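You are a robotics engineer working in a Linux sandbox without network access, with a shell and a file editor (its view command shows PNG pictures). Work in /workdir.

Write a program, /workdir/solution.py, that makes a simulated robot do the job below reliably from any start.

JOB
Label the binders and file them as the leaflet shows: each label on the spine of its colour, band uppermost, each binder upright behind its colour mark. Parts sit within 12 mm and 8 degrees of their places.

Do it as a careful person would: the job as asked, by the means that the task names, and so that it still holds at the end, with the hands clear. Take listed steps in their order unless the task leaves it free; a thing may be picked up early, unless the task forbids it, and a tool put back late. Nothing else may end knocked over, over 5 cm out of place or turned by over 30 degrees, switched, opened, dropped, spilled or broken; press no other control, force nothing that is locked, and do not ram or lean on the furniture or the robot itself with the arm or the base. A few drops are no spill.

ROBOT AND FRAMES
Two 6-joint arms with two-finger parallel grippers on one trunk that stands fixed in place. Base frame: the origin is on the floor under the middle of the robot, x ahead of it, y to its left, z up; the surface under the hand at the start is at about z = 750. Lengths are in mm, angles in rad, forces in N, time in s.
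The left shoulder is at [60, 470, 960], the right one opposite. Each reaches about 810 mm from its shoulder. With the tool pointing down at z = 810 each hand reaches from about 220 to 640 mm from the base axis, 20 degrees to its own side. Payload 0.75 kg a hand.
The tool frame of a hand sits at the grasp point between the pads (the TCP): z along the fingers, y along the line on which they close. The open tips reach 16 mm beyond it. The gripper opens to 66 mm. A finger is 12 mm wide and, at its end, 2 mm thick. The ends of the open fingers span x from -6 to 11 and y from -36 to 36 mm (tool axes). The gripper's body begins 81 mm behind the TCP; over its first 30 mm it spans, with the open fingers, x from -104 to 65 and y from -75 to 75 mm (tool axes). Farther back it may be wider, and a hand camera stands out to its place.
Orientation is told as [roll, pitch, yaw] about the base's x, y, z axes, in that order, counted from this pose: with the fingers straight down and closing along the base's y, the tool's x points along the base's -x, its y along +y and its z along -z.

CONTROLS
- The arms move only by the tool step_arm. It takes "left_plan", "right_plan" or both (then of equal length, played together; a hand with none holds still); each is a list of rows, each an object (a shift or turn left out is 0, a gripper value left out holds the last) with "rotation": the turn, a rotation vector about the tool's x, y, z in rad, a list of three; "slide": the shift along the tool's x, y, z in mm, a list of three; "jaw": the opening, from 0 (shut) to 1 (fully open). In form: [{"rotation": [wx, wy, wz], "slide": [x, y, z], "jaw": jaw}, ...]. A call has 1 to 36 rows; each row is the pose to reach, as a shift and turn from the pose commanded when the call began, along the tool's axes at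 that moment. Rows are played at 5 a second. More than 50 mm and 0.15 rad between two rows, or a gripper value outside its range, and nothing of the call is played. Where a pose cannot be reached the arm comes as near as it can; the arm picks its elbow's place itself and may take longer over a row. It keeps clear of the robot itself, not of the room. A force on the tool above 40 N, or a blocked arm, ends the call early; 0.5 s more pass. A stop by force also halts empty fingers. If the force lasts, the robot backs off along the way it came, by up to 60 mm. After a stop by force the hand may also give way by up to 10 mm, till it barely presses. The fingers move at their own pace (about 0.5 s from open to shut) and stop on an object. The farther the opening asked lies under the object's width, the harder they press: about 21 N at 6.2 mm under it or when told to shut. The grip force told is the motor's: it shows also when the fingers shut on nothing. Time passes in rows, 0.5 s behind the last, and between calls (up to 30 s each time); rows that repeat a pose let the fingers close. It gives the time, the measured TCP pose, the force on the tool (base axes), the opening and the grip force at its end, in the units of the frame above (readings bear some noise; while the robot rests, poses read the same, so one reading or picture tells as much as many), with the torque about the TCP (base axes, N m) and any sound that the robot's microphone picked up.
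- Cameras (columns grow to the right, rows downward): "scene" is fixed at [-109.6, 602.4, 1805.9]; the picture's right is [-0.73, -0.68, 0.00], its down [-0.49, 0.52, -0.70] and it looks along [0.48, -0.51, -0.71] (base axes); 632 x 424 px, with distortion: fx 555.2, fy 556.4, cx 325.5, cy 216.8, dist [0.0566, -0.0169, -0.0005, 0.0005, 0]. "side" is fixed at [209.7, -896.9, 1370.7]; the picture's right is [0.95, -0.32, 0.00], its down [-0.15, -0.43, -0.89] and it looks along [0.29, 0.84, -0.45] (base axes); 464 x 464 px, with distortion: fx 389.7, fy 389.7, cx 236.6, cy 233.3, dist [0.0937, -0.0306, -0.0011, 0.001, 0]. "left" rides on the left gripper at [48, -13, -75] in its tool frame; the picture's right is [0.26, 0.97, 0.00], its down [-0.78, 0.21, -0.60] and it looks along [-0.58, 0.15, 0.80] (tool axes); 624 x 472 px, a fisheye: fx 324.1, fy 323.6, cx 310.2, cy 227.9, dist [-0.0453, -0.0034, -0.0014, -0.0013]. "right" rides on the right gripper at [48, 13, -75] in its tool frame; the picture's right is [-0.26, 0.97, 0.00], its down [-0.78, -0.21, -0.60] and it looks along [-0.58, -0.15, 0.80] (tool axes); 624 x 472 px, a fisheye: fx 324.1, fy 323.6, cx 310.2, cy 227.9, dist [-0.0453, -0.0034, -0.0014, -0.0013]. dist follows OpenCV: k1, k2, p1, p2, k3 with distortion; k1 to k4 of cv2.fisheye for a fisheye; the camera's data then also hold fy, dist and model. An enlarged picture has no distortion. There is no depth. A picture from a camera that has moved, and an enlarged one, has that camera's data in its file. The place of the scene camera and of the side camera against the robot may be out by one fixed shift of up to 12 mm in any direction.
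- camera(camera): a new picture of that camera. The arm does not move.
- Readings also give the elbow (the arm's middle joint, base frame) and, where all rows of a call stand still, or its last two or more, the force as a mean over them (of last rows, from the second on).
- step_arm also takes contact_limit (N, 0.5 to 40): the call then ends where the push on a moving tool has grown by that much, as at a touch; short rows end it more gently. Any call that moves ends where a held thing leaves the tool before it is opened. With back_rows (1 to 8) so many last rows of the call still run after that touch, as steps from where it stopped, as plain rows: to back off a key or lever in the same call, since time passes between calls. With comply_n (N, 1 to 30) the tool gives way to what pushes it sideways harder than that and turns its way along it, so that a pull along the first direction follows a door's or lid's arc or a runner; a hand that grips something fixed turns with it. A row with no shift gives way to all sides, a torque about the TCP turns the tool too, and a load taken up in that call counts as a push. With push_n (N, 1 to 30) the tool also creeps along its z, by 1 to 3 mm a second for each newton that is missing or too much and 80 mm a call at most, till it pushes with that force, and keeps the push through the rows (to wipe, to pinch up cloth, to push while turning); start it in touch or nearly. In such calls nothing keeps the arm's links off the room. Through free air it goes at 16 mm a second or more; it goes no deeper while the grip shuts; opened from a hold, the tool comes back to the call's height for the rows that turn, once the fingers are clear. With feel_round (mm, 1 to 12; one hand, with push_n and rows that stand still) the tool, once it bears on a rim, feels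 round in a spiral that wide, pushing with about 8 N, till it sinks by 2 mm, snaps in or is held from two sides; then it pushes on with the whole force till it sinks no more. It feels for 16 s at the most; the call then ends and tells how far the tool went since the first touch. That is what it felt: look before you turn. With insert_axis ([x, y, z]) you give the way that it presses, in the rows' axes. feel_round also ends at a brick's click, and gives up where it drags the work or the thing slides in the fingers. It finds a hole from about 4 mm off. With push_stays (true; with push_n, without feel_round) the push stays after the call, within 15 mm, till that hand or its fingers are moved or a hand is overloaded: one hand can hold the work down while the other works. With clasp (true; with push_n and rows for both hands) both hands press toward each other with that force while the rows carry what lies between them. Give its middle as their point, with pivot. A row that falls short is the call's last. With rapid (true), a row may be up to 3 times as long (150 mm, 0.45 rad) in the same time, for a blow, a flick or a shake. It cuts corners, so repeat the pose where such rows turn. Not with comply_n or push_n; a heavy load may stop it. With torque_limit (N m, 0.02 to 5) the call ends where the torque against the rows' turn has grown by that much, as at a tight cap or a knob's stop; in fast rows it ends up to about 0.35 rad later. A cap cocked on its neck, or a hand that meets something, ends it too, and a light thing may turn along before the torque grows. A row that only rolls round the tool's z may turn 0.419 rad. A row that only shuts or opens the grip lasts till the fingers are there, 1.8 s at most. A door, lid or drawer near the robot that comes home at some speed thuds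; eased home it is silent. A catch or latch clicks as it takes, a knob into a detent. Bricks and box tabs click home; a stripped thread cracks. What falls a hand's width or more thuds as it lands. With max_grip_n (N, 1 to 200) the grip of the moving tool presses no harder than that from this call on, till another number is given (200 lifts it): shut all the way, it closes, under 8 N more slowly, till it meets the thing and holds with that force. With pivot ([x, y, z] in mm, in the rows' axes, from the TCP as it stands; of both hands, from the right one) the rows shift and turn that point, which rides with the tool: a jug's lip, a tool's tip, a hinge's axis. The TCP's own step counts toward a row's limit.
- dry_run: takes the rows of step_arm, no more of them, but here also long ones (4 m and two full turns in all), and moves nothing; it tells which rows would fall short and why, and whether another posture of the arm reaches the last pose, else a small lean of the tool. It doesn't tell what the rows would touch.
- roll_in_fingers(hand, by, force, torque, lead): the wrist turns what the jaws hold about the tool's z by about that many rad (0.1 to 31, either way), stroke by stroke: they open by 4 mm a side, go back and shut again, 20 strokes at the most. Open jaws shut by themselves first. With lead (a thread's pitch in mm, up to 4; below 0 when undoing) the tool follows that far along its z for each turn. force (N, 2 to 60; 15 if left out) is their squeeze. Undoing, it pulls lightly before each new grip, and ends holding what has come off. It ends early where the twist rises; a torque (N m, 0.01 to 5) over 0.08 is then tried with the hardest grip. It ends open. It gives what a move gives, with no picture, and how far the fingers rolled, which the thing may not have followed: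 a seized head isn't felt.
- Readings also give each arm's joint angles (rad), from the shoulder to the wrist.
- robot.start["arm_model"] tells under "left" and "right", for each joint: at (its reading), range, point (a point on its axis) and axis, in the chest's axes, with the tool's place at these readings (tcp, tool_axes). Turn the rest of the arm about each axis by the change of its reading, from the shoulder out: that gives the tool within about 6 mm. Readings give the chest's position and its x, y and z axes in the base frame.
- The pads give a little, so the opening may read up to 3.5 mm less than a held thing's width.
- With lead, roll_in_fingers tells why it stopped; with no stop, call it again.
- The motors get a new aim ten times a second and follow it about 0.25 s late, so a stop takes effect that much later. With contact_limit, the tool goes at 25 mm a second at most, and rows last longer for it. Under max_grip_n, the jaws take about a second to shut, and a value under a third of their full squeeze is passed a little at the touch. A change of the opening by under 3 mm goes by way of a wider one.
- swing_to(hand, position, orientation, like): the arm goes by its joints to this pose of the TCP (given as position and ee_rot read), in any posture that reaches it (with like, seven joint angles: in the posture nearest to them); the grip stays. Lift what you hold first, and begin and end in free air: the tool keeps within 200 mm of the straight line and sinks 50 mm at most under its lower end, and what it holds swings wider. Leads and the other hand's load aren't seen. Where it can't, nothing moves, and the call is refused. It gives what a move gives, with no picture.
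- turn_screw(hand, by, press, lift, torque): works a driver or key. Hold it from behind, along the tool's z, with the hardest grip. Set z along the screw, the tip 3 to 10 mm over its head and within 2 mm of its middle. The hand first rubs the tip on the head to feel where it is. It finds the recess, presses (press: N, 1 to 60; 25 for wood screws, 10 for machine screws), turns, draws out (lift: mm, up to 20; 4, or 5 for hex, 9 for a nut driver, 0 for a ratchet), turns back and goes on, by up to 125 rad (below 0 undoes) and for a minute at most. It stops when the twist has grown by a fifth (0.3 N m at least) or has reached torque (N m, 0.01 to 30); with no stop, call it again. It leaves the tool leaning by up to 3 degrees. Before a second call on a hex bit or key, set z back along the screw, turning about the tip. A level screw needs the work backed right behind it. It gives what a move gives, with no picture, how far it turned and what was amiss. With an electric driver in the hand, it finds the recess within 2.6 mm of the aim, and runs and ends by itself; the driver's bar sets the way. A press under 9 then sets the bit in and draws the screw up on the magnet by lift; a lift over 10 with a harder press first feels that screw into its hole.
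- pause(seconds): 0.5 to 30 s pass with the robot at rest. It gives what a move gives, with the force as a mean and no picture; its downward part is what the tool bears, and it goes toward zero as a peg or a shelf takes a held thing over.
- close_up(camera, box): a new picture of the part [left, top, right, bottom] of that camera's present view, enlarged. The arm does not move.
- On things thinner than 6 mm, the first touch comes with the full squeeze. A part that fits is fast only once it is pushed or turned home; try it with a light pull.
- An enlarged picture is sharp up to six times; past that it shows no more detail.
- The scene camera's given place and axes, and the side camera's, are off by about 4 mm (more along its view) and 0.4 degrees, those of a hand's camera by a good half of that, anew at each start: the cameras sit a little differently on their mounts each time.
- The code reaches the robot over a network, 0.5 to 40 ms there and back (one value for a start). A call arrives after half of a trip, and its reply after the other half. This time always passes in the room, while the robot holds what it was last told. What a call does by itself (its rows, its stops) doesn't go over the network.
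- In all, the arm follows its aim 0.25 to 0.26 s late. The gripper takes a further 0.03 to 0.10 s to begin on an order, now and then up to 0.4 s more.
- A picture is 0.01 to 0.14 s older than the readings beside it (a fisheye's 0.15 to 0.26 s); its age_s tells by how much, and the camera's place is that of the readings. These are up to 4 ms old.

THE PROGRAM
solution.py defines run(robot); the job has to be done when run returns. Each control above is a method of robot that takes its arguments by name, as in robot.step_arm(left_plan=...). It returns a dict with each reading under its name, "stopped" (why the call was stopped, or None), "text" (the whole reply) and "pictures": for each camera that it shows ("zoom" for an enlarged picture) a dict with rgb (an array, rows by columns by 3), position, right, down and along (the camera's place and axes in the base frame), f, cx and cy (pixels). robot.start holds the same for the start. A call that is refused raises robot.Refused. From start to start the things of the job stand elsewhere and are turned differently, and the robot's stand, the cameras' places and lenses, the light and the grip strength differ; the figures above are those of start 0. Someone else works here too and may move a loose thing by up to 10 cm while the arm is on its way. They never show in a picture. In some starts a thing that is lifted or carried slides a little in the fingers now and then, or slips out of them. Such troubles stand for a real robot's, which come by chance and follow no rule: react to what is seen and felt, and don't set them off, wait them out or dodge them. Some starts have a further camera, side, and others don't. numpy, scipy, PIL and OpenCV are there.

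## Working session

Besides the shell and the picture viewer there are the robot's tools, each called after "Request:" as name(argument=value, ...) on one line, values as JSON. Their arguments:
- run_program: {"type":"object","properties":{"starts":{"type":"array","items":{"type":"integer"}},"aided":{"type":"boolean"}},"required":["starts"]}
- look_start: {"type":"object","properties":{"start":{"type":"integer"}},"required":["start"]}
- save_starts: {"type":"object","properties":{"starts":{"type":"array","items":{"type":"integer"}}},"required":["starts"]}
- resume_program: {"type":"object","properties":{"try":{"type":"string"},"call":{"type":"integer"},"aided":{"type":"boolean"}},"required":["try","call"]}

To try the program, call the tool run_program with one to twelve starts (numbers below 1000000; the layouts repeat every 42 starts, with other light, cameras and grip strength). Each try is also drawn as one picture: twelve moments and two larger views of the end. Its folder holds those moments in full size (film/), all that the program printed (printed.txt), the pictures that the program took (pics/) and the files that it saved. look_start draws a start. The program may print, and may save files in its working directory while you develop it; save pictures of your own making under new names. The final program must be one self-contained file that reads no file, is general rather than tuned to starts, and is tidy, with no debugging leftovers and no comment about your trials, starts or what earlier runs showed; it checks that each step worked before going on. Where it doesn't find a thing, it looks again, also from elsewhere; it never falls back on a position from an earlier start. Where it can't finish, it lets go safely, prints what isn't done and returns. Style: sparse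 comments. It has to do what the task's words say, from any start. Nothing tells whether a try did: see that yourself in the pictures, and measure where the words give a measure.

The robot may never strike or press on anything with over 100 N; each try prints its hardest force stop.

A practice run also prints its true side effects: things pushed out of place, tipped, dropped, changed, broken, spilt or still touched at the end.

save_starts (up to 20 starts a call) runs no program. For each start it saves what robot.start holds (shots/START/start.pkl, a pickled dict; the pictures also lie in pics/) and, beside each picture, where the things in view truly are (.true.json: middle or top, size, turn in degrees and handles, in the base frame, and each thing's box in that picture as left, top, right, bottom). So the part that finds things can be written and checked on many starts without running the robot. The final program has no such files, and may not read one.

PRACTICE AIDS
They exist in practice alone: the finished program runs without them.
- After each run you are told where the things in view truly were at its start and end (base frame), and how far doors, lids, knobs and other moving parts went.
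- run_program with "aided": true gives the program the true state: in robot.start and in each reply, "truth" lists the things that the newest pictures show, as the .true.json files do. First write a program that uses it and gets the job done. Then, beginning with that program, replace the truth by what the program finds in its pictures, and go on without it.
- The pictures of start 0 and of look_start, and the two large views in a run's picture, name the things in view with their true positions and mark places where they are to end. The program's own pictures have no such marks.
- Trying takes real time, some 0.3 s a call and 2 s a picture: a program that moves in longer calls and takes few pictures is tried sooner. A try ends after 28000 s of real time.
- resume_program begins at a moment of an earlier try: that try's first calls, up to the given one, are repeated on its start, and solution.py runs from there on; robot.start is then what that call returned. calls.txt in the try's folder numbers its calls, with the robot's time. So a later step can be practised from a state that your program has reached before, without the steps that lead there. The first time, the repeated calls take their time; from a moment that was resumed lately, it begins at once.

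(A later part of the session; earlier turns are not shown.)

```bash
cd /workdir; cat src/30_vision.py src/40_things.py
```

```text
# ------------------------------------------------------------------- vision

MOUNT = {'left': pose(Rotation.from_rotvec(np.radians([-31.14, -23.97, 72.44])).as_matrix(), (47.7, -12.65, -75.5)),
         'right': pose(Rotation.from_rotvec(np.radians([-25.67, -33.35, 100.81])).as_matrix(), (47.7, 12.65, -75.5))}
TINTS = {'red': (40, 40, 24), 'orange': (54, 45, 57), 'yellow': (70, 55, 98), 'green': (48, 33, 153),
         'blue': (40, 46, 285), 'purple': (37, 44, 304), 'liner': (82, 38, 106)}
LAB = {name: np.array([light, chroma * np.cos(np.radians(hue)), chroma * np.sin(np.radians(hue))])
       for name, (light, chroma, hue) in TINTS.items()}
LAB['white'] = np.array([88.0, 0, 0])
BRIGHTER = X
FINGER = np.array([(8.2, 0, 15.3), (-0.7, 0, 15.3), (-27.4, 8.5, -45), (8.2, 5.6, 15.3), (16.6, 21.7, -25)])


def sample(image, pixels):
    shape, n = pixels.shape[:-1], pixels.size // 2
    padded = np.zeros((-(-n // 1000) * 1000, 2), 'f4')
    padded[:n] = pixels.reshape(-1, 2)
    values = cv2.remap(image, padded.reshape(-1, 1000, 2), None, cv2.INTER_LINEAR)
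    return values.reshape(len(padded), -1)[:n].reshape(shape + image.shape[2:])


def edge(a, b, outward, change, step=4.0, facing=(0, 0, 0)):
    """Samples of a line: place, direction, outward side, colour change outward (zero: any in brightness), side it is seen from."""
    a, b = np.array(a, float), np.array(b, float)
    n = max(1, round(norm(b - a) / step))
    places = a + (np.arange(n)[:, None] + 0.5) / n * (b - a)
    return np.c_[places, np.tile(np.r_[(b - a) / norm(b - a), outward, change / (norm(change) or 1), facing], (n, 1))]


def moved(T, edges):
    out = edges.copy()
    out[:, :3] = apply(T, edges[:, :3])
    for k in (3, 6, 12):
        out[:, k:k + 3] = edges[:, k:k + 3] @ T[:3, :3].T
    return out


def patch(xs, ys, zs, kind=None, weight=0):
    """Points at which a kind of colour is expected or, with a negative weight, not expected."""
    points = np.stack(np.meshgrid(xs, ys, zs), -1).reshape(-1, 3).astype(float)
    return points, kind, weight


def box(T, low, high):
    low, high = np.array(low, float), np.array(high, float)
    return T @ shift(*(low + high) / 2), (high - low) / 2


def pierce(start, way, half):
    """Where rays enter a box about the origin (infinite where they miss it), and along which axis."""
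    near, far = (-np.copysign(half, way) - start) / way, (np.copysign(half, way) - start) / way
    depth = near.max(-1)
    return np.where(np.maximum(depth, 0) < far.min(-1), depth, np.inf), near.argmax(-1)


def free_depth(eye, ways, boxes):
    depths = [pierce(apply(inv(T), eye), ways @ T[:3, :3] + 1e-9, half)[0] for T, half in boxes]
    return np.min(depths + [np.full(len(ways), np.inf)], 0)


def hidden(eye, points, boxes):
    return free_depth(eye, points - eye, boxes) < 1


class View:
    """A picture of a hand camera; points are given in the camera's frame."""

    def __init__(self, picture):
        self.lens = picture
        self.lab = cv2.GaussianBlur(cv2.cvtColor(picture['rgb'].astype('f4') / 255, cv2.COLOR_RGB2Lab), (0, 0), 0.7)
        self.clear = np.zeros(self.lab.shape[:2], 'u1')
        cv2.circle(self.clear, (int(picture['cx']), int(picture['cy'])), 305, 1, -1)
        self.clear[:4] = self.clear[-4:] = self.clear[:, :4] = self.clear[:, -4:] = 0

    def project(self, points):
        x, y, z = np.moveaxis(points, -1, 0)
        r = np.hypot(x, y) + 1e-9
        angle, k = np.minimum(np.arctan2(r, z), 1.4), self.lens['dist']
        a2 = angle * angle
        scale = angle * (1 + a2 * (k[0] + a2 * (k[1] + a2 * (k[2] + a2 * k[3])))) / r
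        return np.stack([self.lens['f'] * x * scale + self.lens['cx'], self.lens['fy'] * y * scale + self.lens['cy']], -1)

    def rays(self, pixels):
        angles = np.linspace(0, 1.4, 200)
        radii = (self.project(np.c_[np.sin(angles), 0 * angles, np.cos(angles)])[:, 0] - self.lens['cx']) / self.lens['f']
        off = (pixels - (self.lens['cx'], self.lens['cy'])) / (self.lens['f'], self.lens['fy']) + 1e-9
        angle = np.interp(norm(off, axis=1), radii, angles)
        return np.c_[off * (np.sin(angle) / norm(off, axis=1))[:, None], np.cos(angle)]

    def cover(self, corners):
        """Leaves out what lies behind a convex body."""
        i, j = np.triu_indices(len(corners), 1)
        pixels = self.project(np.linspace(corners[i], corners[j], 9).reshape(-1, 3))
        hull = cv2.convexHull(pixels.round().astype('i4'))
        cv2.fillConvexPoly(self.clear, hull, 0)
        cv2.polylines(self.clear, [hull], True, 0, 9)

    def cover_fingers(self, mount, opening):
        for side in (1, -1):
            for part in (np.vstack([FINGER, (17, 4, -25), (-27, 27, -45)]),
                         np.array([(x, y, z) for x, z in ((17, -33), (24, -46), (28, -66), (-26, -45), (-26, -68))
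                                   for y in (7, 30)], float)):
                self.cover(apply(inv(mount), (part + (0, opening / 2, 0)) * (1, side, 1)))

    def likeness(self, kind):
        light, a, b = np.moveaxis(self.lab, -1, 0)
        chroma = np.hypot(a, b)
        if kind in ('dark', 'white'):
            light = light / np.percentile(light[self.clear > 0], 75)
            return np.clip((0.68 - light if kind == 'dark' else light - 0.9) / 0.2, 0, 1) * np.clip((18 - chroma) / 6, 0, 1)
        off = wrap(np.arctan2(b, a) - np.radians(TINTS[kind][2]))
        width = np.radians({'blue': 13, 'purple': 13, 'green': 28}.get(kind, 20))
        return np.clip((chroma - 11) / 9, 0, 1) * np.exp(-(off / width) ** 4)

    def tint(self, colour, T, patches):
        """How well the first of the patches shows a colour."""
        return sample(self.likeness(colour), self.project(apply(T, patches[0][0]))).mean()

    def search(self, camera, patches, guesses, grain, keep=4):
        """The best few of many places (x, y, z, yaw) of a level thing, each refined, by its colours."""
        distance = np.median(norm(guesses[:, :3] - camera[:3, 3], axis=1))
        signs = {kind: ((2 * self.likeness(kind) - 1) * self.clear).astype('f4') for _, kind, _ in patches}
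        random = np.random.default_rng(0)

        def score(places, blur):
            maps = {k: cv2.GaussianBlur(m, (0, 0), max(0.6, blur * self.lens['f'] / distance)) for k, m in signs.items()}
            T = np.tile(np.eye(4, dtype='f4'), (len(places), 1, 1))
            T[:, :3, :3], T[:, :3, 3] = rot(2, places[:, 3]), places[:, :3]
            T = inv(camera).astype('f4') @ T
            return sum(weight * sample(maps[kind], self.project(apply(T, points).astype('f4'))).mean(1)
                       for points, kind, weight in patches)

        scores, best = np.concatenate([score(part, grain / 3) for part in np.array_split(guesses, len(guesses) // 8000 + 1)]), []
        for _ in range(keep):
            best.append(guesses[np.argmax(scores)])
            near = norm(guesses[:, :2] - best[-1][:2], axis=1) < 2.1 * grain
            scores[near & (np.abs(wrap(guesses[:, 3] - best[-1][3])) < 0.5)] = -9
        best = np.array(best)
        for spread in grain * 0.6 ** np.arange(1, 6):
            tries = best[:, None] + random.normal(size=(keep, 150, 4)) * spread * [1, 1, 0.6, 0.01]
            tries[:, 0] = best
            scores = score(tries.reshape(-1, 4), spread / 3).reshape(keep, -1)
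            best = tries[np.arange(keep), scores.argmax(1)]
        return best[np.argsort(-scores.max(1))]

    def shows(self, T, edges):
        points = apply(T, edges[:, :3])
        return (sample(self.clear, self.project(points)) > 0) & (((edges[:, 12:] @ T[:3, :3].T) * points).sum(1) <= 0)

    def trace(self, T, edges, reach):
        """Where each edge sample shows: pixels, normals, which are in view and which were found."""
        points = apply(T, edges[:, :3])
        pixels = self.project(points)
        along, outward = (self.project(points + 0.2 * edges[:, k:k + 3] @ T[:3, :3].T) - pixels for k in (3, 6))
        normals = along[:, ::-1] * (-1, 1) / (norm(along, axis=1)[:, None] + 1e-9)
        normals *= np.sign((normals * outward).sum(1))[:, None]
        steps = np.arange(-reach - 1.5, reach + 1.6, 0.5)
        lines = pixels[:, None] + steps[:, None] * normals[:, None]
        colours = sample(self.lab, lines)
        change = colours[:, 4:] - colours[:, :-4]
        match = np.where(edges[:, None, 9:12].any(2), (change * edges[:, None, 9:12]).sum(2), np.abs(change[..., 0]))
        match *= np.clip(1.6 * match / (norm(change, axis=2) + 1e-6), 0, 1) * sample(self.clear, lines[:, 2:-2])
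        steps = steps[2:-2]
        peak = np.argmax((np.sqrt(np.maximum(match, 0)) * np.exp(-0.5 * (steps / reach) ** 2))[:, 1:-1], 1) + 1
        early, before, top, after, late = (match[np.arange(len(peak)), np.clip(peak + k, 0, len(steps) - 1)] for k in (-6, -1, 0, 1, 6))
        offset = steps[peak] + 0.25 * np.clip((before - after) / np.minimum(before - 2 * top + after, -1e-6), -2, 2)
        shown = self.shows(T, edges)
        return pixels + offset[:, None] * normals, normals, shown, shown & (top > 2.5) & (top > 2 * np.minimum(early, late))

    def fit(self, edges, place, spread, reaches=(14, 8, 4, 3)):
        """Fits the numbers x, of covariance spread about 0, for which place(x) lays the edges on the picture."""
        x, prior = np.zeros(len(spread)), inv(spread)
        nudges = np.diag(np.sqrt(np.diag(spread))) * 1e-3
        for reach in reaches:
            targets, normals, shown, found = self.trace(place(x), edges, reach)

            def misses(values):
                return ((targets - self.project(apply(place(values), edges[:, :3]))) * normals).sum(1)

            for width in (reach / 1.5, reach / 3, reach / 4):
                miss = misses(x)
                slope = np.stack([(miss - misses(x + n)) / n.sum() for n in nudges], 1)
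                weights = found / (1 + (miss / width) ** 2) ** 2 / 6
                information = slope.T @ (slope * weights[:, None]) + prior
                x = x + np.linalg.solve(information, slope.T @ (weights * miss) - prior @ x)
        agree = found & (np.abs(misses(x)) < 1.3)
        return Fit(x, inv(information), shown, found, agree)


class Fit:
    def __init__(self, x, spread, shown, found, agree):
        self.x, self.spread, self.shown, self.found, self.agree = x, spread, shown, found, agree
        self.count = int(agree.sum())
        self.share = self.count / max(1, shown.sum())


def nudged(x):
    return pose(Rotation.from_rotvec(x[3:6]).as_matrix(), x[:3])


def finger_edges(opening):
    front, back, root, outer, flank = FINGER + (0, opening / 2, 0)
    return np.vstack([edge(a * mirror, b * mirror, np.multiply(out, mirror), BRIGHTER, step)
                      for mirror in ((1, 1, 1), (1, -1, 1))
                      for a, b, out, step in ((front, back, Z, 0.7), (back, root, -X, 3), (outer, flank, X, 1.5))])


# ------------------------------------------------------------------- things
# Label: x toward its band. Block: x like the labels', origin in the middle of its top.
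# Binder: x toward its top, z out of the spine, origin in the middle of the spine.
# Holder: slots side by side along x, marks toward -y, origin on the table.

COLOURS = ('red', 'blue', 'yellow', 'green', 'purple', 'orange')  # the holder's marks, as the leaflet shows them
BLOCK_TOP, SORTER_TOP, STAND_TOP, UPRIGHT_TOP = 810.3, 926.0, 918.0, 972.0
LABEL_ON_SPINE = 39.3
BINDER_CORNERS = np.array([(x, y, z) for x in (-111, 111) for y in (-12, 12) for z in (-168, 0)], float)
BINDER_OUTLINE = np.linspace([(-111, 0, 0), (111, 0, 0), (111, 0, -168), (-111, 0, -168)],
                             [(111, 0, 0), (111, 0, -168), (-111, 0, -168), (-111, 0, 0)], 8, endpoint=False).reshape(-1, 3)
LABEL_CORNERS = np.array([(x, y, 0) for x in (-33, 33) for y in (-9, 9)], float)
TOP_EDGE = pose(rot(1, np.pi / 2), (111, 0, -84))
UPRIGHT = inv(TOP_EDGE)
MIDDLE = shift(z=-84)
HALF_TURNS = [np.diag([*signs, 1.0]) for signs in ((1, 1, 1), (-1, -1, 1), (1, -1, -1), (-1, 1, -1))]
TWINS = MIDDLE @ np.array(HALF_TURNS) @ inv(MIDDLE)
SPINE, TOP, FORE, BOTTOM = range(4)
DEPTHS = (168, 222, 168, 222)
RIMS = [MIDDLE @ pose(rot(1, rim * np.pi / 2)) @ shift(z=DEPTHS[rim] / 2) for rim in range(4)]
DIVIDER = np.array([(-92, 38), (-48, 42), (-23, 50), (-6.5, 62), (4, 80), (23, 140), (31, 167), (39, 183),
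                    (52, 190), (92, 190)], float)


def outline(x0, x1, y0, y1, change, sides='-x +x -y +y', step=3.0, trim=2):
    lines = {'-x': ((x0, y0 + trim, 0), (x0, y1 - trim, 0), -X), '+x': ((x1, y0 + trim, 0), (x1, y1 - trim, 0), X),
             '-y': ((x0 + trim, y0, 0), (x1 - trim, y0, 0), -Y), '+y': ((x0 + trim, y1, 0), (x1 - trim, y1, 0), Y)}
    return np.vstack([edge(*lines[side], change, step) for side in sides.split()])


def label_place(k):
    return shift(-25.3, (k - 2.5) * 36.3)


BANDS = np.array([label_place(k) @ shift(24) for k in range(6)])


def field_edges(colour, step=3.0):
    return outline(-31.8, 15, -7.7, 7.7, LAB[colour] - LAB['white'] - 15 * BRIGHTER, step=step, trim=1.5)


def label_edges(colour):
    return np.vstack([field_edges(colour), outline(15, 33, -9, 9, LAB['liner'] - LAB[colour], '+x -y +y')])


def label_patches(colour):
    return [patch([19, 24, 29], [-5, 0, 5], 0, colour, 1), patch(np.arange(-26, 11, 9), [-4, 4], 0, colour, -0.4),
            patch(np.arange(-26, 11, 9), [-4, 4], 0, 'white', 0.5), patch([24, 40], [-16, 16], 0, colour, -0.5)]


def block_edges(labels):
    paler = np.array([-0.5, 0.3, -1])
    parts = [outline(-32, 32, -114, 114, paler, '+x -y +y', 5)]
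    parts += [edge((-32, y - 6, 0), (-32, y + 6, 0), -X, paler - BRIGHTER, 3) for y in np.arange(-3, 4) * 36.3]
    return np.vstack(parts + [moved(label_place(k), label_edges(colour)) for colour, k in labels.items()])


def block_patches(labels):
    gaps, rows = np.arange(-3, 4) * 36.3, (np.arange(6) - 2.5) * 36.3
    parts = [patch([-22, -5], gaps, 0, 'liner', 1), patch(20, np.arange(-105, 106, 30), 0, 'liner', 1),
             patch([-42, 42], gaps, 0, 'liner', -0.7), patch([-20, 0, 20], [-124, 124], 0, 'liner', -0.4),
             patch(-32.5, gaps, -35, 'dark', 0.4)]
    taken = rows[list(labels.values())] if labels else rows
    return parts + [patch([-26, -16], taken, 0, 'liner', -0.1 * len(taken))]


def circle(T, radius, change, n):
    return np.vstack([moved(T @ flat(0, 0, 0, angle), edge((radius, -1, 0), (radius, 1, 0), X, change))
                      for angle in np.arange(n) * 2 * np.pi / n])


def spine_marks(colour, labelled):
    parts = [outline(x - 0.6, x + 0.6, -6, 6, LAB[colour] - LAB['white'], '-x +x', 2, 1) for x in (2.3, 76.4)[:2 - 2 * labelled]]
    return np.vstack(parts + [circle(shift(-71), 7, LAB[colour] - LAB['white'], 16), circle(shift(-71), 4.8, BRIGHTER, 16)])


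def binder_edges(colour, eye, depth=168, labelled=False):
    """The outline of the coloured faces that show from the eye, down to a depth behind the spine, and the spine's marks."""
    paler = -LAB[colour] * (0, 1, 1)
    parts = [np.zeros((0, 15))]
    if eye[2] > 0:
        parts += [spine_marks(colour, labelled), outline(-111, 111, -11, 11, paler, '-x +x', 2)]
    for side in (1, -1):
        y, shows = 11 * side, eye[1] * side > 11
        if shows != (eye[2] > 0):
            parts.append(edge((-109, y, 0), (109, y, 0), side * Y + Z * shows, paler))
        if shows and depth > 160:
            parts.append(edge((-109, y, -168), (109, y, -168), -Z, paler, 6))
        for end in (1, -1):
            if eye[0] * end > 111:
                parts.append(edge((111 * end, y, -2), (111 * end, y, 2 - depth), end * X if shows else side * Y, paler))
            elif shows:
                parts.append(edge((111 * end, y, -2), (111 * end, y, 2 - depth), end * X, paler, 6))
    return np.vstack(parts)


def top_edges(colour, eye, rims=False):
    """What shows of a binder's top, from its middle: the pages sunk between the covers, and the rim of the spine."""
    tint = LAB[colour] * (0, 1, 1)
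    parts = [edge((x, -7, -4), (x, 7, -4), np.sign(x) * X, -BRIGHTER, 2) for x in (-74, 76)]
    for side in (1, -1):
        z = 0 if eye[1] * side > 8.8 else -4
        parts.append(edge((-70, 8.8 * side, z), (70, 8.8 * side, z), -side * Y, LAB['white'] - LAB[colour]))
        if rims and eye[1] * side < 11:
            parts.append(edge((-82, 11 * side, 0), (82, 11 * side, 0), side * Y, -tint))
    if eye[0] > -84:
        parts.append(edge((-84, -10, 0), (-84, 10, 0), -X, -tint, 2))
    return np.vstack(parts)


def upright_edges(colour, eye):
    return np.vstack([moved(UPRIGHT, binder_edges(colour, apply(TOP_EDGE, eye), labelled=True)), top_edges(colour, eye)])


def page_edges(colour, eye, rim):
    """Where the pages meet the covers, if the eye sees into this rim."""
    _, y, z = apply(inv(RIMS[rim]), eye)
    half, sunk = DEPTHS[rim - 1] / 2 - 14, 8 if rim == FORE else 4
    return [moved(RIMS[rim] @ shift(0, 8.8 * side, -sunk * (y * side < 8.8)),
                  edge(-half * X, half * X, -side * Y, LAB['white'] - LAB[colour]))
            for side in (1, -1) if abs(y) * sunk < 13 * z]


def whole_edges(colour, eye, labelled):
    """A binder from any side: its outline, and the pages between its covers."""
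    edges = binder_edges(colour, eye, labelled=labelled)
    for rim in (TOP, FORE, BOTTOM):
        if apply(inv(RIMS[rim]), eye)[2] > 0:
            near_rim = (apply(inv(RIMS[rim]), edges[:, :3])[:, 2] > -0.5) & (edges[:, 1] * eye[1] > 121)
            edges = np.vstack([edges[~near_rim], *page_edges(colour, eye, rim)])
    return edges


def telling_edges(colour, eye, labelled):
    """What tells a binder's sides apart: the rivets in its back, the marks on its spine and the pages at its fore edge."""
    parts = [np.zeros((0, 15))] + [edges[::3] for edges in page_edges(colour, eye, FORE)]
    if eye[1] > 0.4 * norm(eye):
        parts += [circle(pose(rot(0, -np.pi / 2), (x, 11, -30)), 2.7, LAB[colour] * (0, 1, 1), 8) for x in (-40, 40)]
    if eye[2] > 0.4 * norm(eye):
        parts.append(spine_marks(colour, labelled))
    return np.vstack(parts)


def spine_patches(colour):
    return [patch([-102, -90, -55, -40, -25, -10, 90, 102], [-6, 6], 0, colour, 1), patch(-71, 0, 0, colour, -0.4),
            patch(np.arange(-90, 91, 30), [-19, 19], 0, colour, -0.6), patch([-120, 120], [-5, 5], 0, colour, -0.4)]


def upright_patches(colour):
    along = np.arange(-70, 71, 20)
    return [patch(along, 0, [-40, -110, -180], colour, 1), patch(along, 0, [-250, 40], colour, -0.5),
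            patch([-105, 105], 0, [-40, -110, -180], colour, -0.5)]


def upper_rim(T):
    return int(np.argmax([(T @ rim)[2, 2] for rim in RIMS]))


def squarely(T):
    """Whether a binder is known to stand or lie on one of its faces."""
    return np.abs(T[2, :3]).max() > 1 - 1e-9


def standing(T):
    return squarely(T) and abs(T[2, 1]) < 0.5


def spine_up(T):
    return standing(T) and upper_rim(T) == SPINE


def upright(T):
    return standing(T) and upper_rim(T) == TOP


def in_sorter(T):
    return spine_up(T) and T[2, 3] > STAND_TOP + 4


def over(T, boxes, margin=0):
    """Whether a binder's middle is over any of the boxes."""
    return gaps((T @ MIDDLE)[None, :3, 3] * (1, 1, 0) + TABLE * Z, 0, boxes).min() <= margin


def in_place(off):
    """Whether a binder's top, seen from where it belongs, is there; pictures tell its height least well."""
    return (np.abs(off[:3, 3]) < (12, 12, 16)).all() and norm(rotvec(off)) < np.radians(6)


def binder_box(T, grow=0.0):
    return box(T, np.array([-111, -11, -168]) - grow, np.array([111, 11, 0]) + grow)


def slot_place(colour):
    return pose(np.array([Z, -X, -Y]).T, ((COLOURS.index(colour) - 2.5) * 37, -84, 117))


def holder_edges():
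    """What lies behind a divider may be darker or brighter than its top, as the light falls."""
    parts = []
    for k, side, ((y0, z0), (y1, z1)) in product(range(-3, 4), (-1, 1), zip(DIVIDER, DIVIDER[1:])):
        line = (k * 37 + 1.5 * side, y0, z0), (k * 37 + 1.5 * side, y1, z1), side * X
        if k == 3 * side:
            parts.append(edge(*line, BRIGHTER, 4, -side * X))
        else:
            parts += [edge(*line, -BRIGHTER, 8, side * X), edge(*line, 0 * BRIGHTER, 8, -side * X)]
    for y, z in ((-92, 38), (92, 190)):
        out = np.sign(y) * Y
        parts.append(edge((-110, y, z), (110, y, z), out, BRIGHTER, 4, -out))
        parts.append(edge((-110, y, 0), (110, y, 0), -Z, BRIGHTER, 6, out))
    for side in (-1, 1):
        parts.append(edge((112.5 * side, -90, 0), (112.5 * side, 90, 0), -Z, BRIGHTER, 6, side * X))
    return np.vstack(parts)


def holder_boxes(T):
    return [box(T, (-112.5, y, 0), (112.5, 92, z)) for y, z in ((-92, 48), (-23, 80), (4, 140), (23, 190))]


def holder_cores(T):
    return [box(T, (-110, 42, 2), (110, 90, 180)), box(T, (-110, 20, 2), (110, 90, 115)), box(T, (-110, -90, 2), (110, 90, 33))]


def holder_patches():
    """Its body is dark; just outside its outline, the part of each side that faces away is not."""
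    rim = [(x, y, z) for x in (-105, 105) for y, z in DIVIDER[[0, 1, 3, 5, 8, 9]] * (0.92, 0.93)]
    body = rim + [(x, y, z) for x in (-100, -50, 0, 50, 100) for y, z in ((-84, 30), (84, 180), (84, 8), (0, 60))]
    beyond = [(x * 1.2, y, z) for x, y, z in rim] + [(x, y, z) for x in (-100, -50, 0, 50, 100) for y, z in ((-112, 40), (108, 195))]
    beyond += [(x, y, 0) for x in (-130, 130) for y in (-80, 0, 80)] + [(x, y, 0) for x in (-90, 0, 90) for y in (-110, 110)]
    return [(np.array(body, float), 'dark', 1), (np.array(beyond, float), 'dark', -0.75)]
```

```bash
cd /workdir; cat src/60_scene.py
```

```text
# -------------------------------------------------------------------- scene

SURVEYS = {
    'binders': [(370, 280, 1190, 0, 0.1), (370, 180, 1180, 0, 0.1), (370, 400, 1180, 0, 0.1), (300, 300, 1130, 0, 0.35)],
    'block': [(340, -120, 1100, 0.4, 0.12), (330, -50, 1080, 0.6, 0.15), (380, -180, 1120, 0.2, 0.2)],
    'holder': [(370, -400, 1220, 0, 0.2), (380, -330, 1210, 0, 0.25), (400, -490, 1210, 0, 0.25), (300, -400, 1150, 0, 0.3)]}
REST = {'left': grasp((330, 430, 1170), 0.2), 'right': grasp((330, -470, 1180), 0.2)}


def grid(xs, ys, z, yaws):
    return np.stack(np.meshgrid(xs, ys, z, yaws), -1).reshape(-1, 4)


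SORTER_PLACES = grid(np.arange(330, 660, 8), np.arange(20, 620, 8), SORTER_TOP, np.arange(-0.8, 0.81, 0.08))


def around(T, far, grain, turn, turn_step):
    steps, turns = np.arange(-far, far + 1, grain), np.arange(-turn, turn + 1e-6, turn_step)
    return grid(T[0, 3] + steps, T[1, 3] + steps, T[2, 3], yaw_of(T) + turns)


def level(T, z):
    return flat(T[0, 3], T[1, 3], z, yaw_of(T))


class Scene:
    """Where things are, as the hand cameras last showed them."""

    def __init__(self, robot):
        self.robot = robot
        self.arms = {side: Arm(robot, side) for side in SHOULDER}
        self.left, self.right = self.arms['left'], self.arms['right']
        self.block = self.holder = self.sorter = self.last_move = None
        self.home, self.near_side, self.filed_when_drawn = None, 1, 0
        self.binders, self.labels, self.loose, self.places_on_block = {}, {}, {}, {}
        self.seen_by, self.last_seen, self.votes, self.laid = {}, {}, {}, {}
        self.stuck, self.filed, self.unknown = set(), set(), []

    def sorter_box(self):
        return box(self.sorter, (-90, -142, -1), (90, 142, 50))

    def over_sorter(self, binder, margin=0):
        return self.sorter is not None and over(binder, [self.sorter_box()], margin)

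    def over_holder(self, binder):
        return over(binder, holder_boxes(self.holder), 20)

    def obstacles(self, without=()):
        boxes = ROOM + self.unknown
        if self.sorter is not None and 'sorter' not in without:
            boxes.append(self.sorter_box())
        if self.block is not None and 'block' not in without:
            boxes += [box(self.block, (-33, -115, -60), (33, 115, 0)), box(self.block, (-59, -100, -2), (0, 100, 0))]
        if self.holder is not None and 'holder' not in without:
            boxes += holder_boxes(self.holder)
        boxes += [binder_box(T) for colour, T in self.binders.items() if colour not in without and colour not in self.filed]
        return boxes + [binder_box(self.slot(colour), 3) for colour in self.filed if colour not in without]

    def slot(self, colour):
        return self.holder @ slot_place(colour)

    def label_source(self, colour):
        return self.loose[colour] if colour in self.loose else self.block @ label_place(self.labels[colour])

    def lose(self, colour):
        self.filed.discard(colour)
        self.last_seen[colour] = self.binders.pop(colour)

    def other(self, arm):
        return self.right if arm is self.left else self.left

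    def go(self, arm, goal, jaw=None):
        other = self.other(arm)
        if goal is not REST[arm.side] and not (other.colour or other.waiting):
            self.rest(other)
        self.last_move, boxes = (arm, goal), self.obstacles()
        centres, radii = balls(other, other.q[None], other.opening)
        boxes += [box(shift(*c), -np.full(3, r), np.full(3, r)) for c, r in zip(centres[0, 9:], radii[9:])]
        q = arm.ik(goal)
        if slack(q) < -0.08:
            raise Trouble(f'the {arm.side} arm does not reach there')
        pace = (40, 0.13) if arm.load is None else (30, 0.1)
        for _ in range(2):
            arm.follow(route(arm, q, boxes), *pace, jaw=jaw)
            far, angle = apart(arm.pose, goal)
            if far < 16 and angle < 0.08:
                return
            show(arm, 'fell short', goal)
            arm.anchor()

    def rest(self, arm):
        if arm.pose[1, 3] * np.sign(SHOULDER[arm.side][1]) < 300 or arm.pose[2, 3] < 1060:
            self.go(arm, REST[arm.side])

    def survey_views(self, arm, thing):
        for x, y, z, yaw, lean in SURVEYS[thing]:
            self.go(arm, flat(x, y, z, yaw) @ grasp((0, 0, 0), lean), arm.widest)
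            yield arm.view()

    def calibrate(self, arm):
        """Finds how the camera sits on the hand from the outline of the open fingers."""
        side, best = arm.side, None
        for x, y, yaw in ((300, 330, 0.9), (290, 230, 1.2), (300, 420, 0.0)):
            sign = 1 if side == 'left' else -1
            self.go(arm, flat(x, sign * y, 1080, -sign * yaw) @ grasp((0, 0, 0), -0.3), jaw=66)
            fit = arm.picture().fit(finger_edges(arm.opening), lambda x: inv(MOUNT[side] @ nudged(x)),
                                             np.diag(np.square([2, 2, 3, 0.004, 0.004, 0.004])), (22, 12, 6, 3))
            DBG('mount', side, fit.x[:3], round(fit.share, 2))
            if best is None or fit.share > best.share:
                best = fit
            if best.share > 0.62:
                break
        arm.mount = MOUNT[side] @ nudged(best.x)

    def blockers(self, without=()):
        boxes = [binder_box(T, -1) for colour, T in self.binders.items() if colour not in without and colour not in self.filed]
        return boxes + [binder_box(self.slot(colour), 5) for colour in self.filed if colour not in without]

    def solids(self, without):
        """All that may hide a fallen binder."""
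        return self.blockers((without,)) + holder_cores(self.holder) + [PLATFORM, box(self.block, (-31, -113, -60), (31, 113, -1))]

    def guesses(self, arm, view, name, was, patches, places, grain=8, keep=4):
        """Where a level thing may be, and by how much that may be out: as it was, near there, and by a search."""
        if was is not None:
            if self.seen_by.get(name) is arm:
                yield [was], 4
            yield [was @ shift(x, y) for x in (0, -11, 11) for y in (0, -9, 9, -18, 18)], 10
        if places is None:
            places = around(was, 128, grain, 0.6, grain / 110)
        eye, found = arm.camera[:3, 3], view.search(arm.camera, patches, places, grain, keep)
        yield [flat(*eye + (place[:3] - eye) * (places[0, 2] - eye[2]) / (place[2] - eye[2]), place[3]) for place in found], 21

    def see_binder(self, arm, view, colour, places=None):
        """Looks for a binder that stands spine up."""
        was = self.binders.get(colour)
        height = SORTER_TOP if was is None else was[2, 3]

        def model(T, eye):
            return binder_edges(colour, eye, 100 if height == SORTER_TOP else 168, colour in self.laid), self.blockers((colour,))

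        def spine_match(kind, T):
            return view.tint(kind, inv(arm.camera) @ T, spine_patches(kind))

        for guesses, doubt in self.guesses(arm, view, colour, was, spine_patches(colour), places):
            fit = arm.locate(view, guesses, model, (doubt, doubt, 0.7, 0.03, 0.004, doubt / 250))
            if fit is None:
                continue
            ring = norm(fit.edges[:, :2] - (-71, 0), axis=1) < 8
            across = fit.agree[np.abs(fit.edges[:, 3]) < 0.5].sum()
            DBG('binder', colour, doubt, fit.count, round(fit.share, 2), fit.agree[ring].sum(), across, round(fit.strain), view=view, fit=fit, arm=arm, name=colour + ' binder')
            if any(apart(T, fit.place)[0] < 15 and spine_match(other, fit.place) > spine_match(colour, fit.place) for other, T in self.binders.items()):
                continue
            if fit.count * fit.share >= 22 and fit.share > (0.5 if doubt < 5 else 0.6) and across >= 8 and (was is not None or fit.agree[ring].sum() >= 14):
                self.binders[colour], self.seen_by[colour] = level(arm.believe(fit), height), arm
                return True
        return False

    def see_upright(self, arm, view, colour, anywhere=False):
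        """Looks for a binder that stands upright on the table."""
        def model(T, eye):
            return upright_edges(colour, eye), self.blockers((colour,))

        for guesses, doubt in self.guesses(arm, view, colour, self.binders[colour] @ TOP_EDGE, upright_patches(colour), None):
            if doubt > 10 and not anywhere:
                break
            fit = arm.locate(view, guesses, model, (doubt, doubt, 0.7, 0.004, 0.004, doubt / 250))
            if fit is not None:
                DBG('upright', colour, doubt, fit.count, round(fit.share, 2), round(fit.strain), fit.place[:2, 3], view=view, fit=fit, arm=arm)
            if fit is not None and fit.count >= 45 and fit.share > 0.6:
                self.binders[colour], self.seen_by[colour] = level(arm.believe(fit), UPRIGHT_TOP) @ UPRIGHT, arm
                return True
        return False

    def look_at_upright(self, arm, colour):
        top = self.binders[colour] @ TOP_EDGE
        points = apply(top, patch([-95, -30, 30, 95], [-14, 14], [5, -110, -215])[0])
        return self.look_at(arm, points, 300, lambda view: self.see_upright(arm, view, colour, True), slant=0.7 * top[:3, 1])

    def settled(self, T):
        """A binder's pose, made exact where it stands or lies on the table or stands in the sorter."""
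        middle, axis = T @ MIDDLE, np.argmax(np.abs(T[2, :3]))
        up = T[:3, axis] * np.sign(T[2, axis])
        height = TABLE + (111, 11, 84)[axis] + (SORTER_TOP - STAND_TOP) * self.over_sorter(T)
        if up[2] < 0.997 or abs(middle[2, 3] - height) > 12 or self.over_holder(T):
            return T
        return pose(Rotation.align_vectors([Z], [up])[0].as_matrix() @ T[:3, :3], (*middle[:2, 3], height)) @ inv(MIDDLE)

    def see_anyhow(self, arm, view, colour, guess=None):
        """Looks for a binder in any position, near where it was or at a guess."""
        blockers, labelled = self.solids(colour), colour in self.laid
        place = self.binders[colour] if guess is None else guess
        for doubt, reaches, others in ((10, (24, 14, 8, 4), ()), (6, (10, 6, 3), (X, -X, Z, -Z))):
            upward = np.abs(place[2, :3]).round() * squarely(place)
            freedom = np.r_[np.where(upward, 0.7, doubt), np.where(upward == squarely(place), doubt / 130, 0.004)]
            guesses = [place] + [place @ shift(*10 * way) for way in others if not upward @ way]
            fit = arm.locate(view, guesses, lambda T, eye: (whole_edges(colour, eye, labelled), blockers), freedom, reaches)
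            if fit is None:
                return False
            place = self.settled(fit.place)
        DBG('anyhow', colour, fit.count, round(fit.share, 2), round(fit.strain), apply(fit.place, (0, 0, -84)), fit.place[2, :3] * 100, view=view, fit=fit, arm=arm)
        if fit.count * fit.share < (32 if guess is None else 45) or fit.share < 0.62:
            return False
        self.binders[colour], self.seen_by[colour] = self.settled(arm.believe(fit)), arm
        votes = self.votes.setdefault(colour, np.zeros(4))
        for k, T in enumerate(fit.place @ TWINS):
            edges = telling_edges(colour, apply(inv(T), arm.camera[:3, 3]), labelled)
            edges = edges[~hidden(arm.camera[:3, 3], apply(T, edges[:, :3]), blockers)]
            if len(edges):
                marks = view.fit(edges, lambda x: inv(arm.camera) @ T @ shift(*x), np.eye(3), (4, 3))
                votes[k] += 2 * marks.count - marks.shown.sum()
        DBG('   votes', votes)
        return True

    def see_overhang(self, colour):
        """How far the spine of a binder that is being stood up is out from over its foot."""
        arm, view, binder = self.right, self.right.view(), self.binders[colour]
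        guesses = [binder @ shift(0, y, -20) @ pose(rot(0, tilt)) @ shift(z=20) for tilt in (0, 0.15, -0.15, 0.3, -0.3) for y in (0, 8, -8)]
        fit = arm.locate(view, guesses, lambda T, eye: (whole_edges(colour, eye, colour in self.laid), self.blockers((colour,))),
                         (10, 8, 8, 0.1, 0.05, 0.1), (20, 12, 6, 3))
        DBG('overhang', fit.count, round(fit.share, 2), apply(fit.place, (0, 0, -84)), np.degrees(fit.place[2, :2]), view=view, fit=fit, arm=arm)
        if fit is None or fit.count < 60 or fit.share < 0.6:
            return np.zeros(3)
        self.binders[colour] = level(fit.place @ shift(z=-84), STAND_TOP)
        return 148 * fit.place[2, 1] * -self.binders[colour][:3, 1]

    def tell_sides(self, colour):
        """Takes the binder to lie the way round that its marks speak for; whether they do so clearly."""
        votes = self.votes[colour]
        best = np.argmax(votes)
        self.binders[colour], self.votes[colour] = self.binders[colour] @ TWINS[best], votes[np.arange(4) ^ best]
        return np.diff(np.sort(votes))[-1] > 7

    def look_at_binder(self, arm, colour, avoid=(), tries=3):
        binder = self.binders[colour]
        across = binder[:3, 1] * (1, 1, 0) + binder[:3, 2] * (1, 1, 0) * abs(binder[2, 1])
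        return self.look_at(arm, apply(binder, patch(np.linspace(-120, 120, 5), 0, [10, -84, -178])[0]), 330,
                            lambda view: self.see_anyhow(arm, view, colour), avoid, 0.5 * across / max(norm(across), 1), tries)

    def see_standing(self, arm, view, colour):
        binder = self.binders[colour]
        return (self.see_upright if upright(binder) else self.see_binder if spine_up(binder) else self.see_anyhow)(arm, view, colour)

    def see_laid_label(self, arm, view, colour):
        """Looks for a label on its binder's spine, and notes where it lies from the place that it is meant for."""
        place = self.binders[colour] @ shift(LABEL_ON_SPINE)
        fit = arm.locate(view, [place @ shift(x) for x in (0, -12, 12)], lambda T, eye: (field_edges(colour, 2), ()),
                         (10, 6, 0.2, 0.002, 0.002, 0.15))
        DBG('label', colour, fit.count, round(fit.share, 2), (inv(place) @ fit.place)[:2, 3], np.degrees(yaw_of(inv(place) @ fit.place)).round(1), view=view, fit=fit, arm=arm)
        if fit.count < 35 or fit.share < 0.6:
            return False
        self.laid[colour] = inv(place) @ fit.place
        return True

    def views_around(self, place, distance):
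        """Pictures of a place from the nearer hand, from the other, and then of the whole table."""
        points = patch(np.linspace(-0.4, 0.4, 3) * distance, np.linspace(-0.45, 0.45, 4) * distance, [10, 0.3 * distance])[0]
        for arm in sorted(self.arms.values(), key=lambda arm: norm(SHOULDER[arm.side] - place)):
            tried = []
            for attempt in range(3):
                try:
                    tried.append(viewpoint(arm, points + (*place[:2], TABLE), self.obstacles(), distance, tried, attempt, (0, 0, 0)))
                    self.go(arm, tried[-1], arm.widest)
                except Trouble:
                    continue
                yield arm, arm.view()
        for arm, thing in ((self.left, 'binders'), (self.right, 'block'), (self.right, 'holder')):
            yield from ((arm, view) for view in self.survey_views(arm, thing))

    def find_binder(self, colour):
        """Looks for a binder that has fallen or been moved, and finds out which way round it is."""
        place, sights = apply(self.last_seen.get(colour, self.sorter), (0, 0, -84)), []
        self.unknown = [box(shift(*place[:2]), (-170, -170, 0), (170, 170, 975))]
        self.votes.pop(colour, None)
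        solid = self.solids(colour)
        alike = [box(self.block, (-60, -120, -3), (36, 120, 3)), box(self.holder, (-112, -96, 5), (112, -88, 38))]
        try:
            for arm, view in self.views_around(place, 380):
                if self.see_binder(arm, view, colour, SORTER_PLACES):
                    return
                sights.append(Silhouette(view, arm.camera, colour, solid, alike))
                if any(self.see_anyhow(arm, view, colour, guess) for guess in search_binder(sights[-2:], solid)[:4]):
                    break
            else:
                raise Trouble(f'the {colour} binder is not to be seen')
        finally:
            self.unknown = []
        tried = [arm.pose]
        while len(tried) < 5 and self.look_at_binder(arm, colour, tried) and not self.tell_sides(colour):
            tried.append(arm.pose)
        self.tell_sides(colour)
        DBG('found', colour, apply(self.binders[colour], (0, 0, -84)), self.binders[colour][2, :3] * 100, self.votes[colour]); tell(colour + ' binder')

    def see_label(self, arm, view, colour, places=None):
        """Looks for a label that lies loose and face up."""
        for guesses, doubt in self.guesses(arm, view, colour + ' label', self.loose.get(colour), label_patches(colour), places, 6):
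            fit = arm.locate(view, guesses, lambda T, eye: (field_edges(colour, 2), self.blockers()), (doubt, doubt, 0.3, 0.002, 0.002, 0.15), (8, 5, 3))
            if fit is not None: DBG('loose', colour, doubt, fit.count, round(fit.share, 2), fit.place[:3, 3], view=view, fit=fit, arm=arm, name=colour + ' spine label')
            if fit is None or any(apart(self.label_source(other), fit.place)[0] < 10 for other in self.labels):
                continue
            if fit.count >= 36 and fit.share > 0.75 and view.tint(colour, inv(arm.camera) @ fit.place, label_patches(colour)) > 0.3:
                self.loose[colour], self.seen_by[colour + ' label'] = level(arm.believe(fit), guesses[0][2, 3]), arm
                return True
        return False

    def find_label(self, colour):
        """Looks for a fallen label on the block and on the table."""
        place = self.last_seen[colour + ' label'][:3, 3]
        near = around(flat(*place[:2], BLOCK_TOP, 0), 150, 6, np.pi, 0.2)
        on_block = near[gaps(near[:, None, :3], 0, [box(self.block, (-59, -115, -1), (33, 115, 1))])[:, 0] <= 0]
        for arm, view in self.views_around(place, 260):
            if any(self.see_label(arm, view, colour, places) for places in (on_block, near + (TABLE - BLOCK_TOP) * np.eye(4)[2]) if len(places)):
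                return
        raise Trouble(f'the {colour} label is not to be seen')

    def find_binders(self):
        for view in self.survey_views(self.left, 'binders'):
            if all([self.see_binder(self.left, view, c, SORTER_PLACES) for c in COLOURS if c not in self.binders]):
                break
        if not self.binders:
            raise Trouble('the binders are not to be seen')
        places = np.array(list(self.binders.values()))
        self.sorter = flat(*places[:, :2, 3].mean(0), TABLE, np.median([yaw_of(T) for T in places]))

    def read_colours(self, arm, view, places):
        """Which colour shows at which of six places."""
        colours = list(COLOURS)
        pixels = view.project(apply(inv(arm.camera) @ places, patch([-4, 0, 4], [-4, 0, 4], 0)[0]))
        seen = np.median(sample(view.lab, pixels), axis=1)
        misfit = np.abs(wrap(np.arctan2(seen[:, 2], seen[:, 1])[:, None] - np.radians([TINTS[c][2] for c in colours])))
        shown = sample(view.clear, pixels).all(1) & (norm(seen[:, 1:], axis=1) > 8)
        rows, picks = linear_sum_assignment(misfit ** 2 * shown[:, None])
        if shown.sum() >= 5 and misfit[rows, picks][shown].max() < 0.45:
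            return {colours[j]: k for k, j in zip(rows, picks)}
        return None

    def see_block(self, arm, view, places=None, again=False):
        """Looks for the label block; again means that it was the last thing that this arm saw."""
        for guesses, doubt in self.guesses(arm, view, 'block', self.block, block_patches(self.labels), places):
            labels = self.labels if self.block is not None else self.read_colours(arm, view, guesses[0] @ BANDS)
            fit = labels is not None and arm.locate(view, guesses, lambda T, eye: (block_edges(labels), self.blockers()),
                                                    None if again and doubt < 5 else (20, 20, 0.3, 0.002, 0.002, 0.08))
            if not fit:
                continue
            DBG('block', doubt, fit.count, round(fit.share, 2), round(fit.strain), view=view, fit=fit, arm=arm, name='label block')
            if fit.count >= 50 and fit.share > 0.65:
                self.block, self.labels, self.seen_by['block'] = level(arm.believe(fit), BLOCK_TOP), labels, arm
                self.places_on_block.update(labels)
                return True
        return False

    def find_block(self):
        places = grid(np.arange(300, 690, 8), np.arange(-300, 200, 8), BLOCK_TOP, np.arange(-1.0, 1.01, 0.08))
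        if not any(self.see_block(self.right, view, places) for view in self.survey_views(self.right, 'block')):
            raise Trouble('the label block is not to be seen')

    def look_at(self, arm, points, distance, see, avoid=(), slant=(0, 0, 0), tries=3):
        """Tries one viewpoint after another until see(view) succeeds."""
        tried = list(avoid)
        for attempt in range(tries):
            tried.append(viewpoint(arm, points, self.obstacles(), distance * (1 + 0.2 * attempt), tried, attempt, slant))
            self.go(arm, tried[-1], arm.widest)
            if see(arm.view()):
                return True
        return False

    def look_at_block(self, arm, avoid=(), again=False):
        points = apply(self.block, patch([-50, -15, 25], np.linspace(-105, 105, 7), 1)[0])
        if not self.look_at(arm, points, 300, lambda view: self.see_block(arm, view, again=again), avoid):
            self.find_block()

    def align(self, arm):
        """Sees the block from two places, which tells how the hand is turned against the readings."""
        for _ in range(3):
            self.look_at_block(arm, [arm.pose], True)
            DBG('error', arm.side, arm.error * np.r_[[1000] * 6, 1, 1, 1], np.sqrt(np.diag(arm.doubt))[5] * 1000)
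            if arm.doubt[5, 5] < 0.02 ** 2:
                break

    def holder_blockers(self, T, without=None):
        return holder_cores(T) + [binder_box(T @ slot_place(c), 6) for c in self.filed if c != without]

    def see_holder(self, view, places=None):
        """Looks for the holder; the binders in it have to show in their slots."""
        arm, edges = self.right, holder_edges()

        def better(best, guesses, doubt, factor):
            fit = arm.locate(view, guesses, lambda T, eye: (edges, self.holder_blockers(T)), (doubt, doubt, 0.3, 0.002, 0.002, doubt / 250))
            if fit is None or fit.count < 25:
                return best
            due = (fit.found | fit.shown & (fit.edges[:, 9] > 0)).sum()
            fit.support, due = np.sum([(fit.count, due)] + [self.in_slot(view, colour, fit.place) for colour in self.filed], 0)
            fit.share, fit.merit = fit.support / due, fit.support ** 2 / due - fit.strain / 2
            DBG('holder', doubt, fit.count, fit.support, round(fit.share, 2), round(fit.strain), view=view, fit=fit, arm=arm, name='binder holder')
            return fit if best is None or fit.merit > factor * best.merit else best

        best = None
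        for guesses, doubt in self.guesses(arm, view, 'holder', self.holder, holder_patches(), places, 12, 12):
            best = better(best, guesses, doubt, 1.2)
            if best is not None and best.support >= 70 and best.share > 0.9:
                break
        if best is not None and best.share <= 0.9:
            best = better(best, [best.place @ shift(x) for x in (-37, 37)], 9, 1.2)
        if best is None or best.support < 70 or best.share < 0.5:
            return False
        self.holder, self.seen_by['holder'] = level(arm.believe(best), TABLE), arm
        return True

    def in_slot(self, view, colour, holder):
        """How many edge samples show a binder upright in its slot, and how many should."""
        top = holder @ slot_place(colour) @ TOP_EDGE
        fit = self.right.locate(view, [top @ shift(0, y, z) for z in (0, 20) for y in (0, -6, 6)],
                                lambda T, eye: (upright_edges(colour, eye), self.holder_blockers(holder, colour)), (5, 4, 4, 0.02, 0.04, 0.02))
        return (0, 0) if fit is None else (fit.count * in_place(inv(top) @ fit.place), fit.shown.sum())

    def see_filed(self, view, colour):
        count, due = self.in_slot(view, colour, self.holder)
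        DBG('filed', colour, count, due)
        return count >= max(30, 0.45 * due)

    def glimpse_holder(self, view):
        """Whether what little shows of the holder agrees with the last sight of it."""
        arm, edges = self.right, holder_edges()
        fit = arm.locate(view, [self.holder], lambda T, eye: (edges, self.holder_blockers(T)))
        if fit is None:
            return True
        DBG('holder glimpse', fit.count, round(fit.share, 2), round(fit.strain), view=view, fit=fit, arm=arm, name='binder holder')
        if fit.count >= 30 and fit.share > 0.55:
            self.holder = level(arm.believe(fit), TABLE)
        return fit.shown.sum() < 50 or fit.share > 0.35

    def holder_unmoved(self, view):
        before = self.holder
        return self.see_holder(view) and apart(before, self.holder)[0] < 18

    def look_past_binder(self, near):
        """Sees the holder from a pose close to near(), with a binder in the right hand."""
        arm, tried = self.right, []
        for attempt in range(5):
            edges, blockers = moved(self.holder, holder_edges()[::3]), self.holder_blockers(self.holder)
            tried.append(viewpoint_with_load(arm, near(), edges, blockers, self.obstacles(), tried, attempt))
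            try:
                self.go(arm, tried[-1])
            except NoWay:
                continue
            if self.holder_unmoved(arm.view(top=True)):
                return True
        return False

    def look_at_holder(self, see=None, avoid=()):
        points = apply(self.holder, [(x, y, z) for x in (-110, -40, 40, 110) for y, z in DIVIDER[[0, 3, 5, 7, 9]]])
        return self.look_at(self.right, points, 290 + 10 * len(self.filed), see or self.holder_unmoved, avoid,
                            0.08 * len(self.filed) * self.holder[:3, 1])

    def find_holder(self):
        places = grid(np.arange(350, 760, 12), np.arange(-640, -190, 12), TABLE, np.arange(-np.pi, np.pi, 0.13))
        if not any(self.see_holder(view, places) for view in self.survey_views(self.right, 'holder')):
            raise Trouble('the holder is not to be seen')
```

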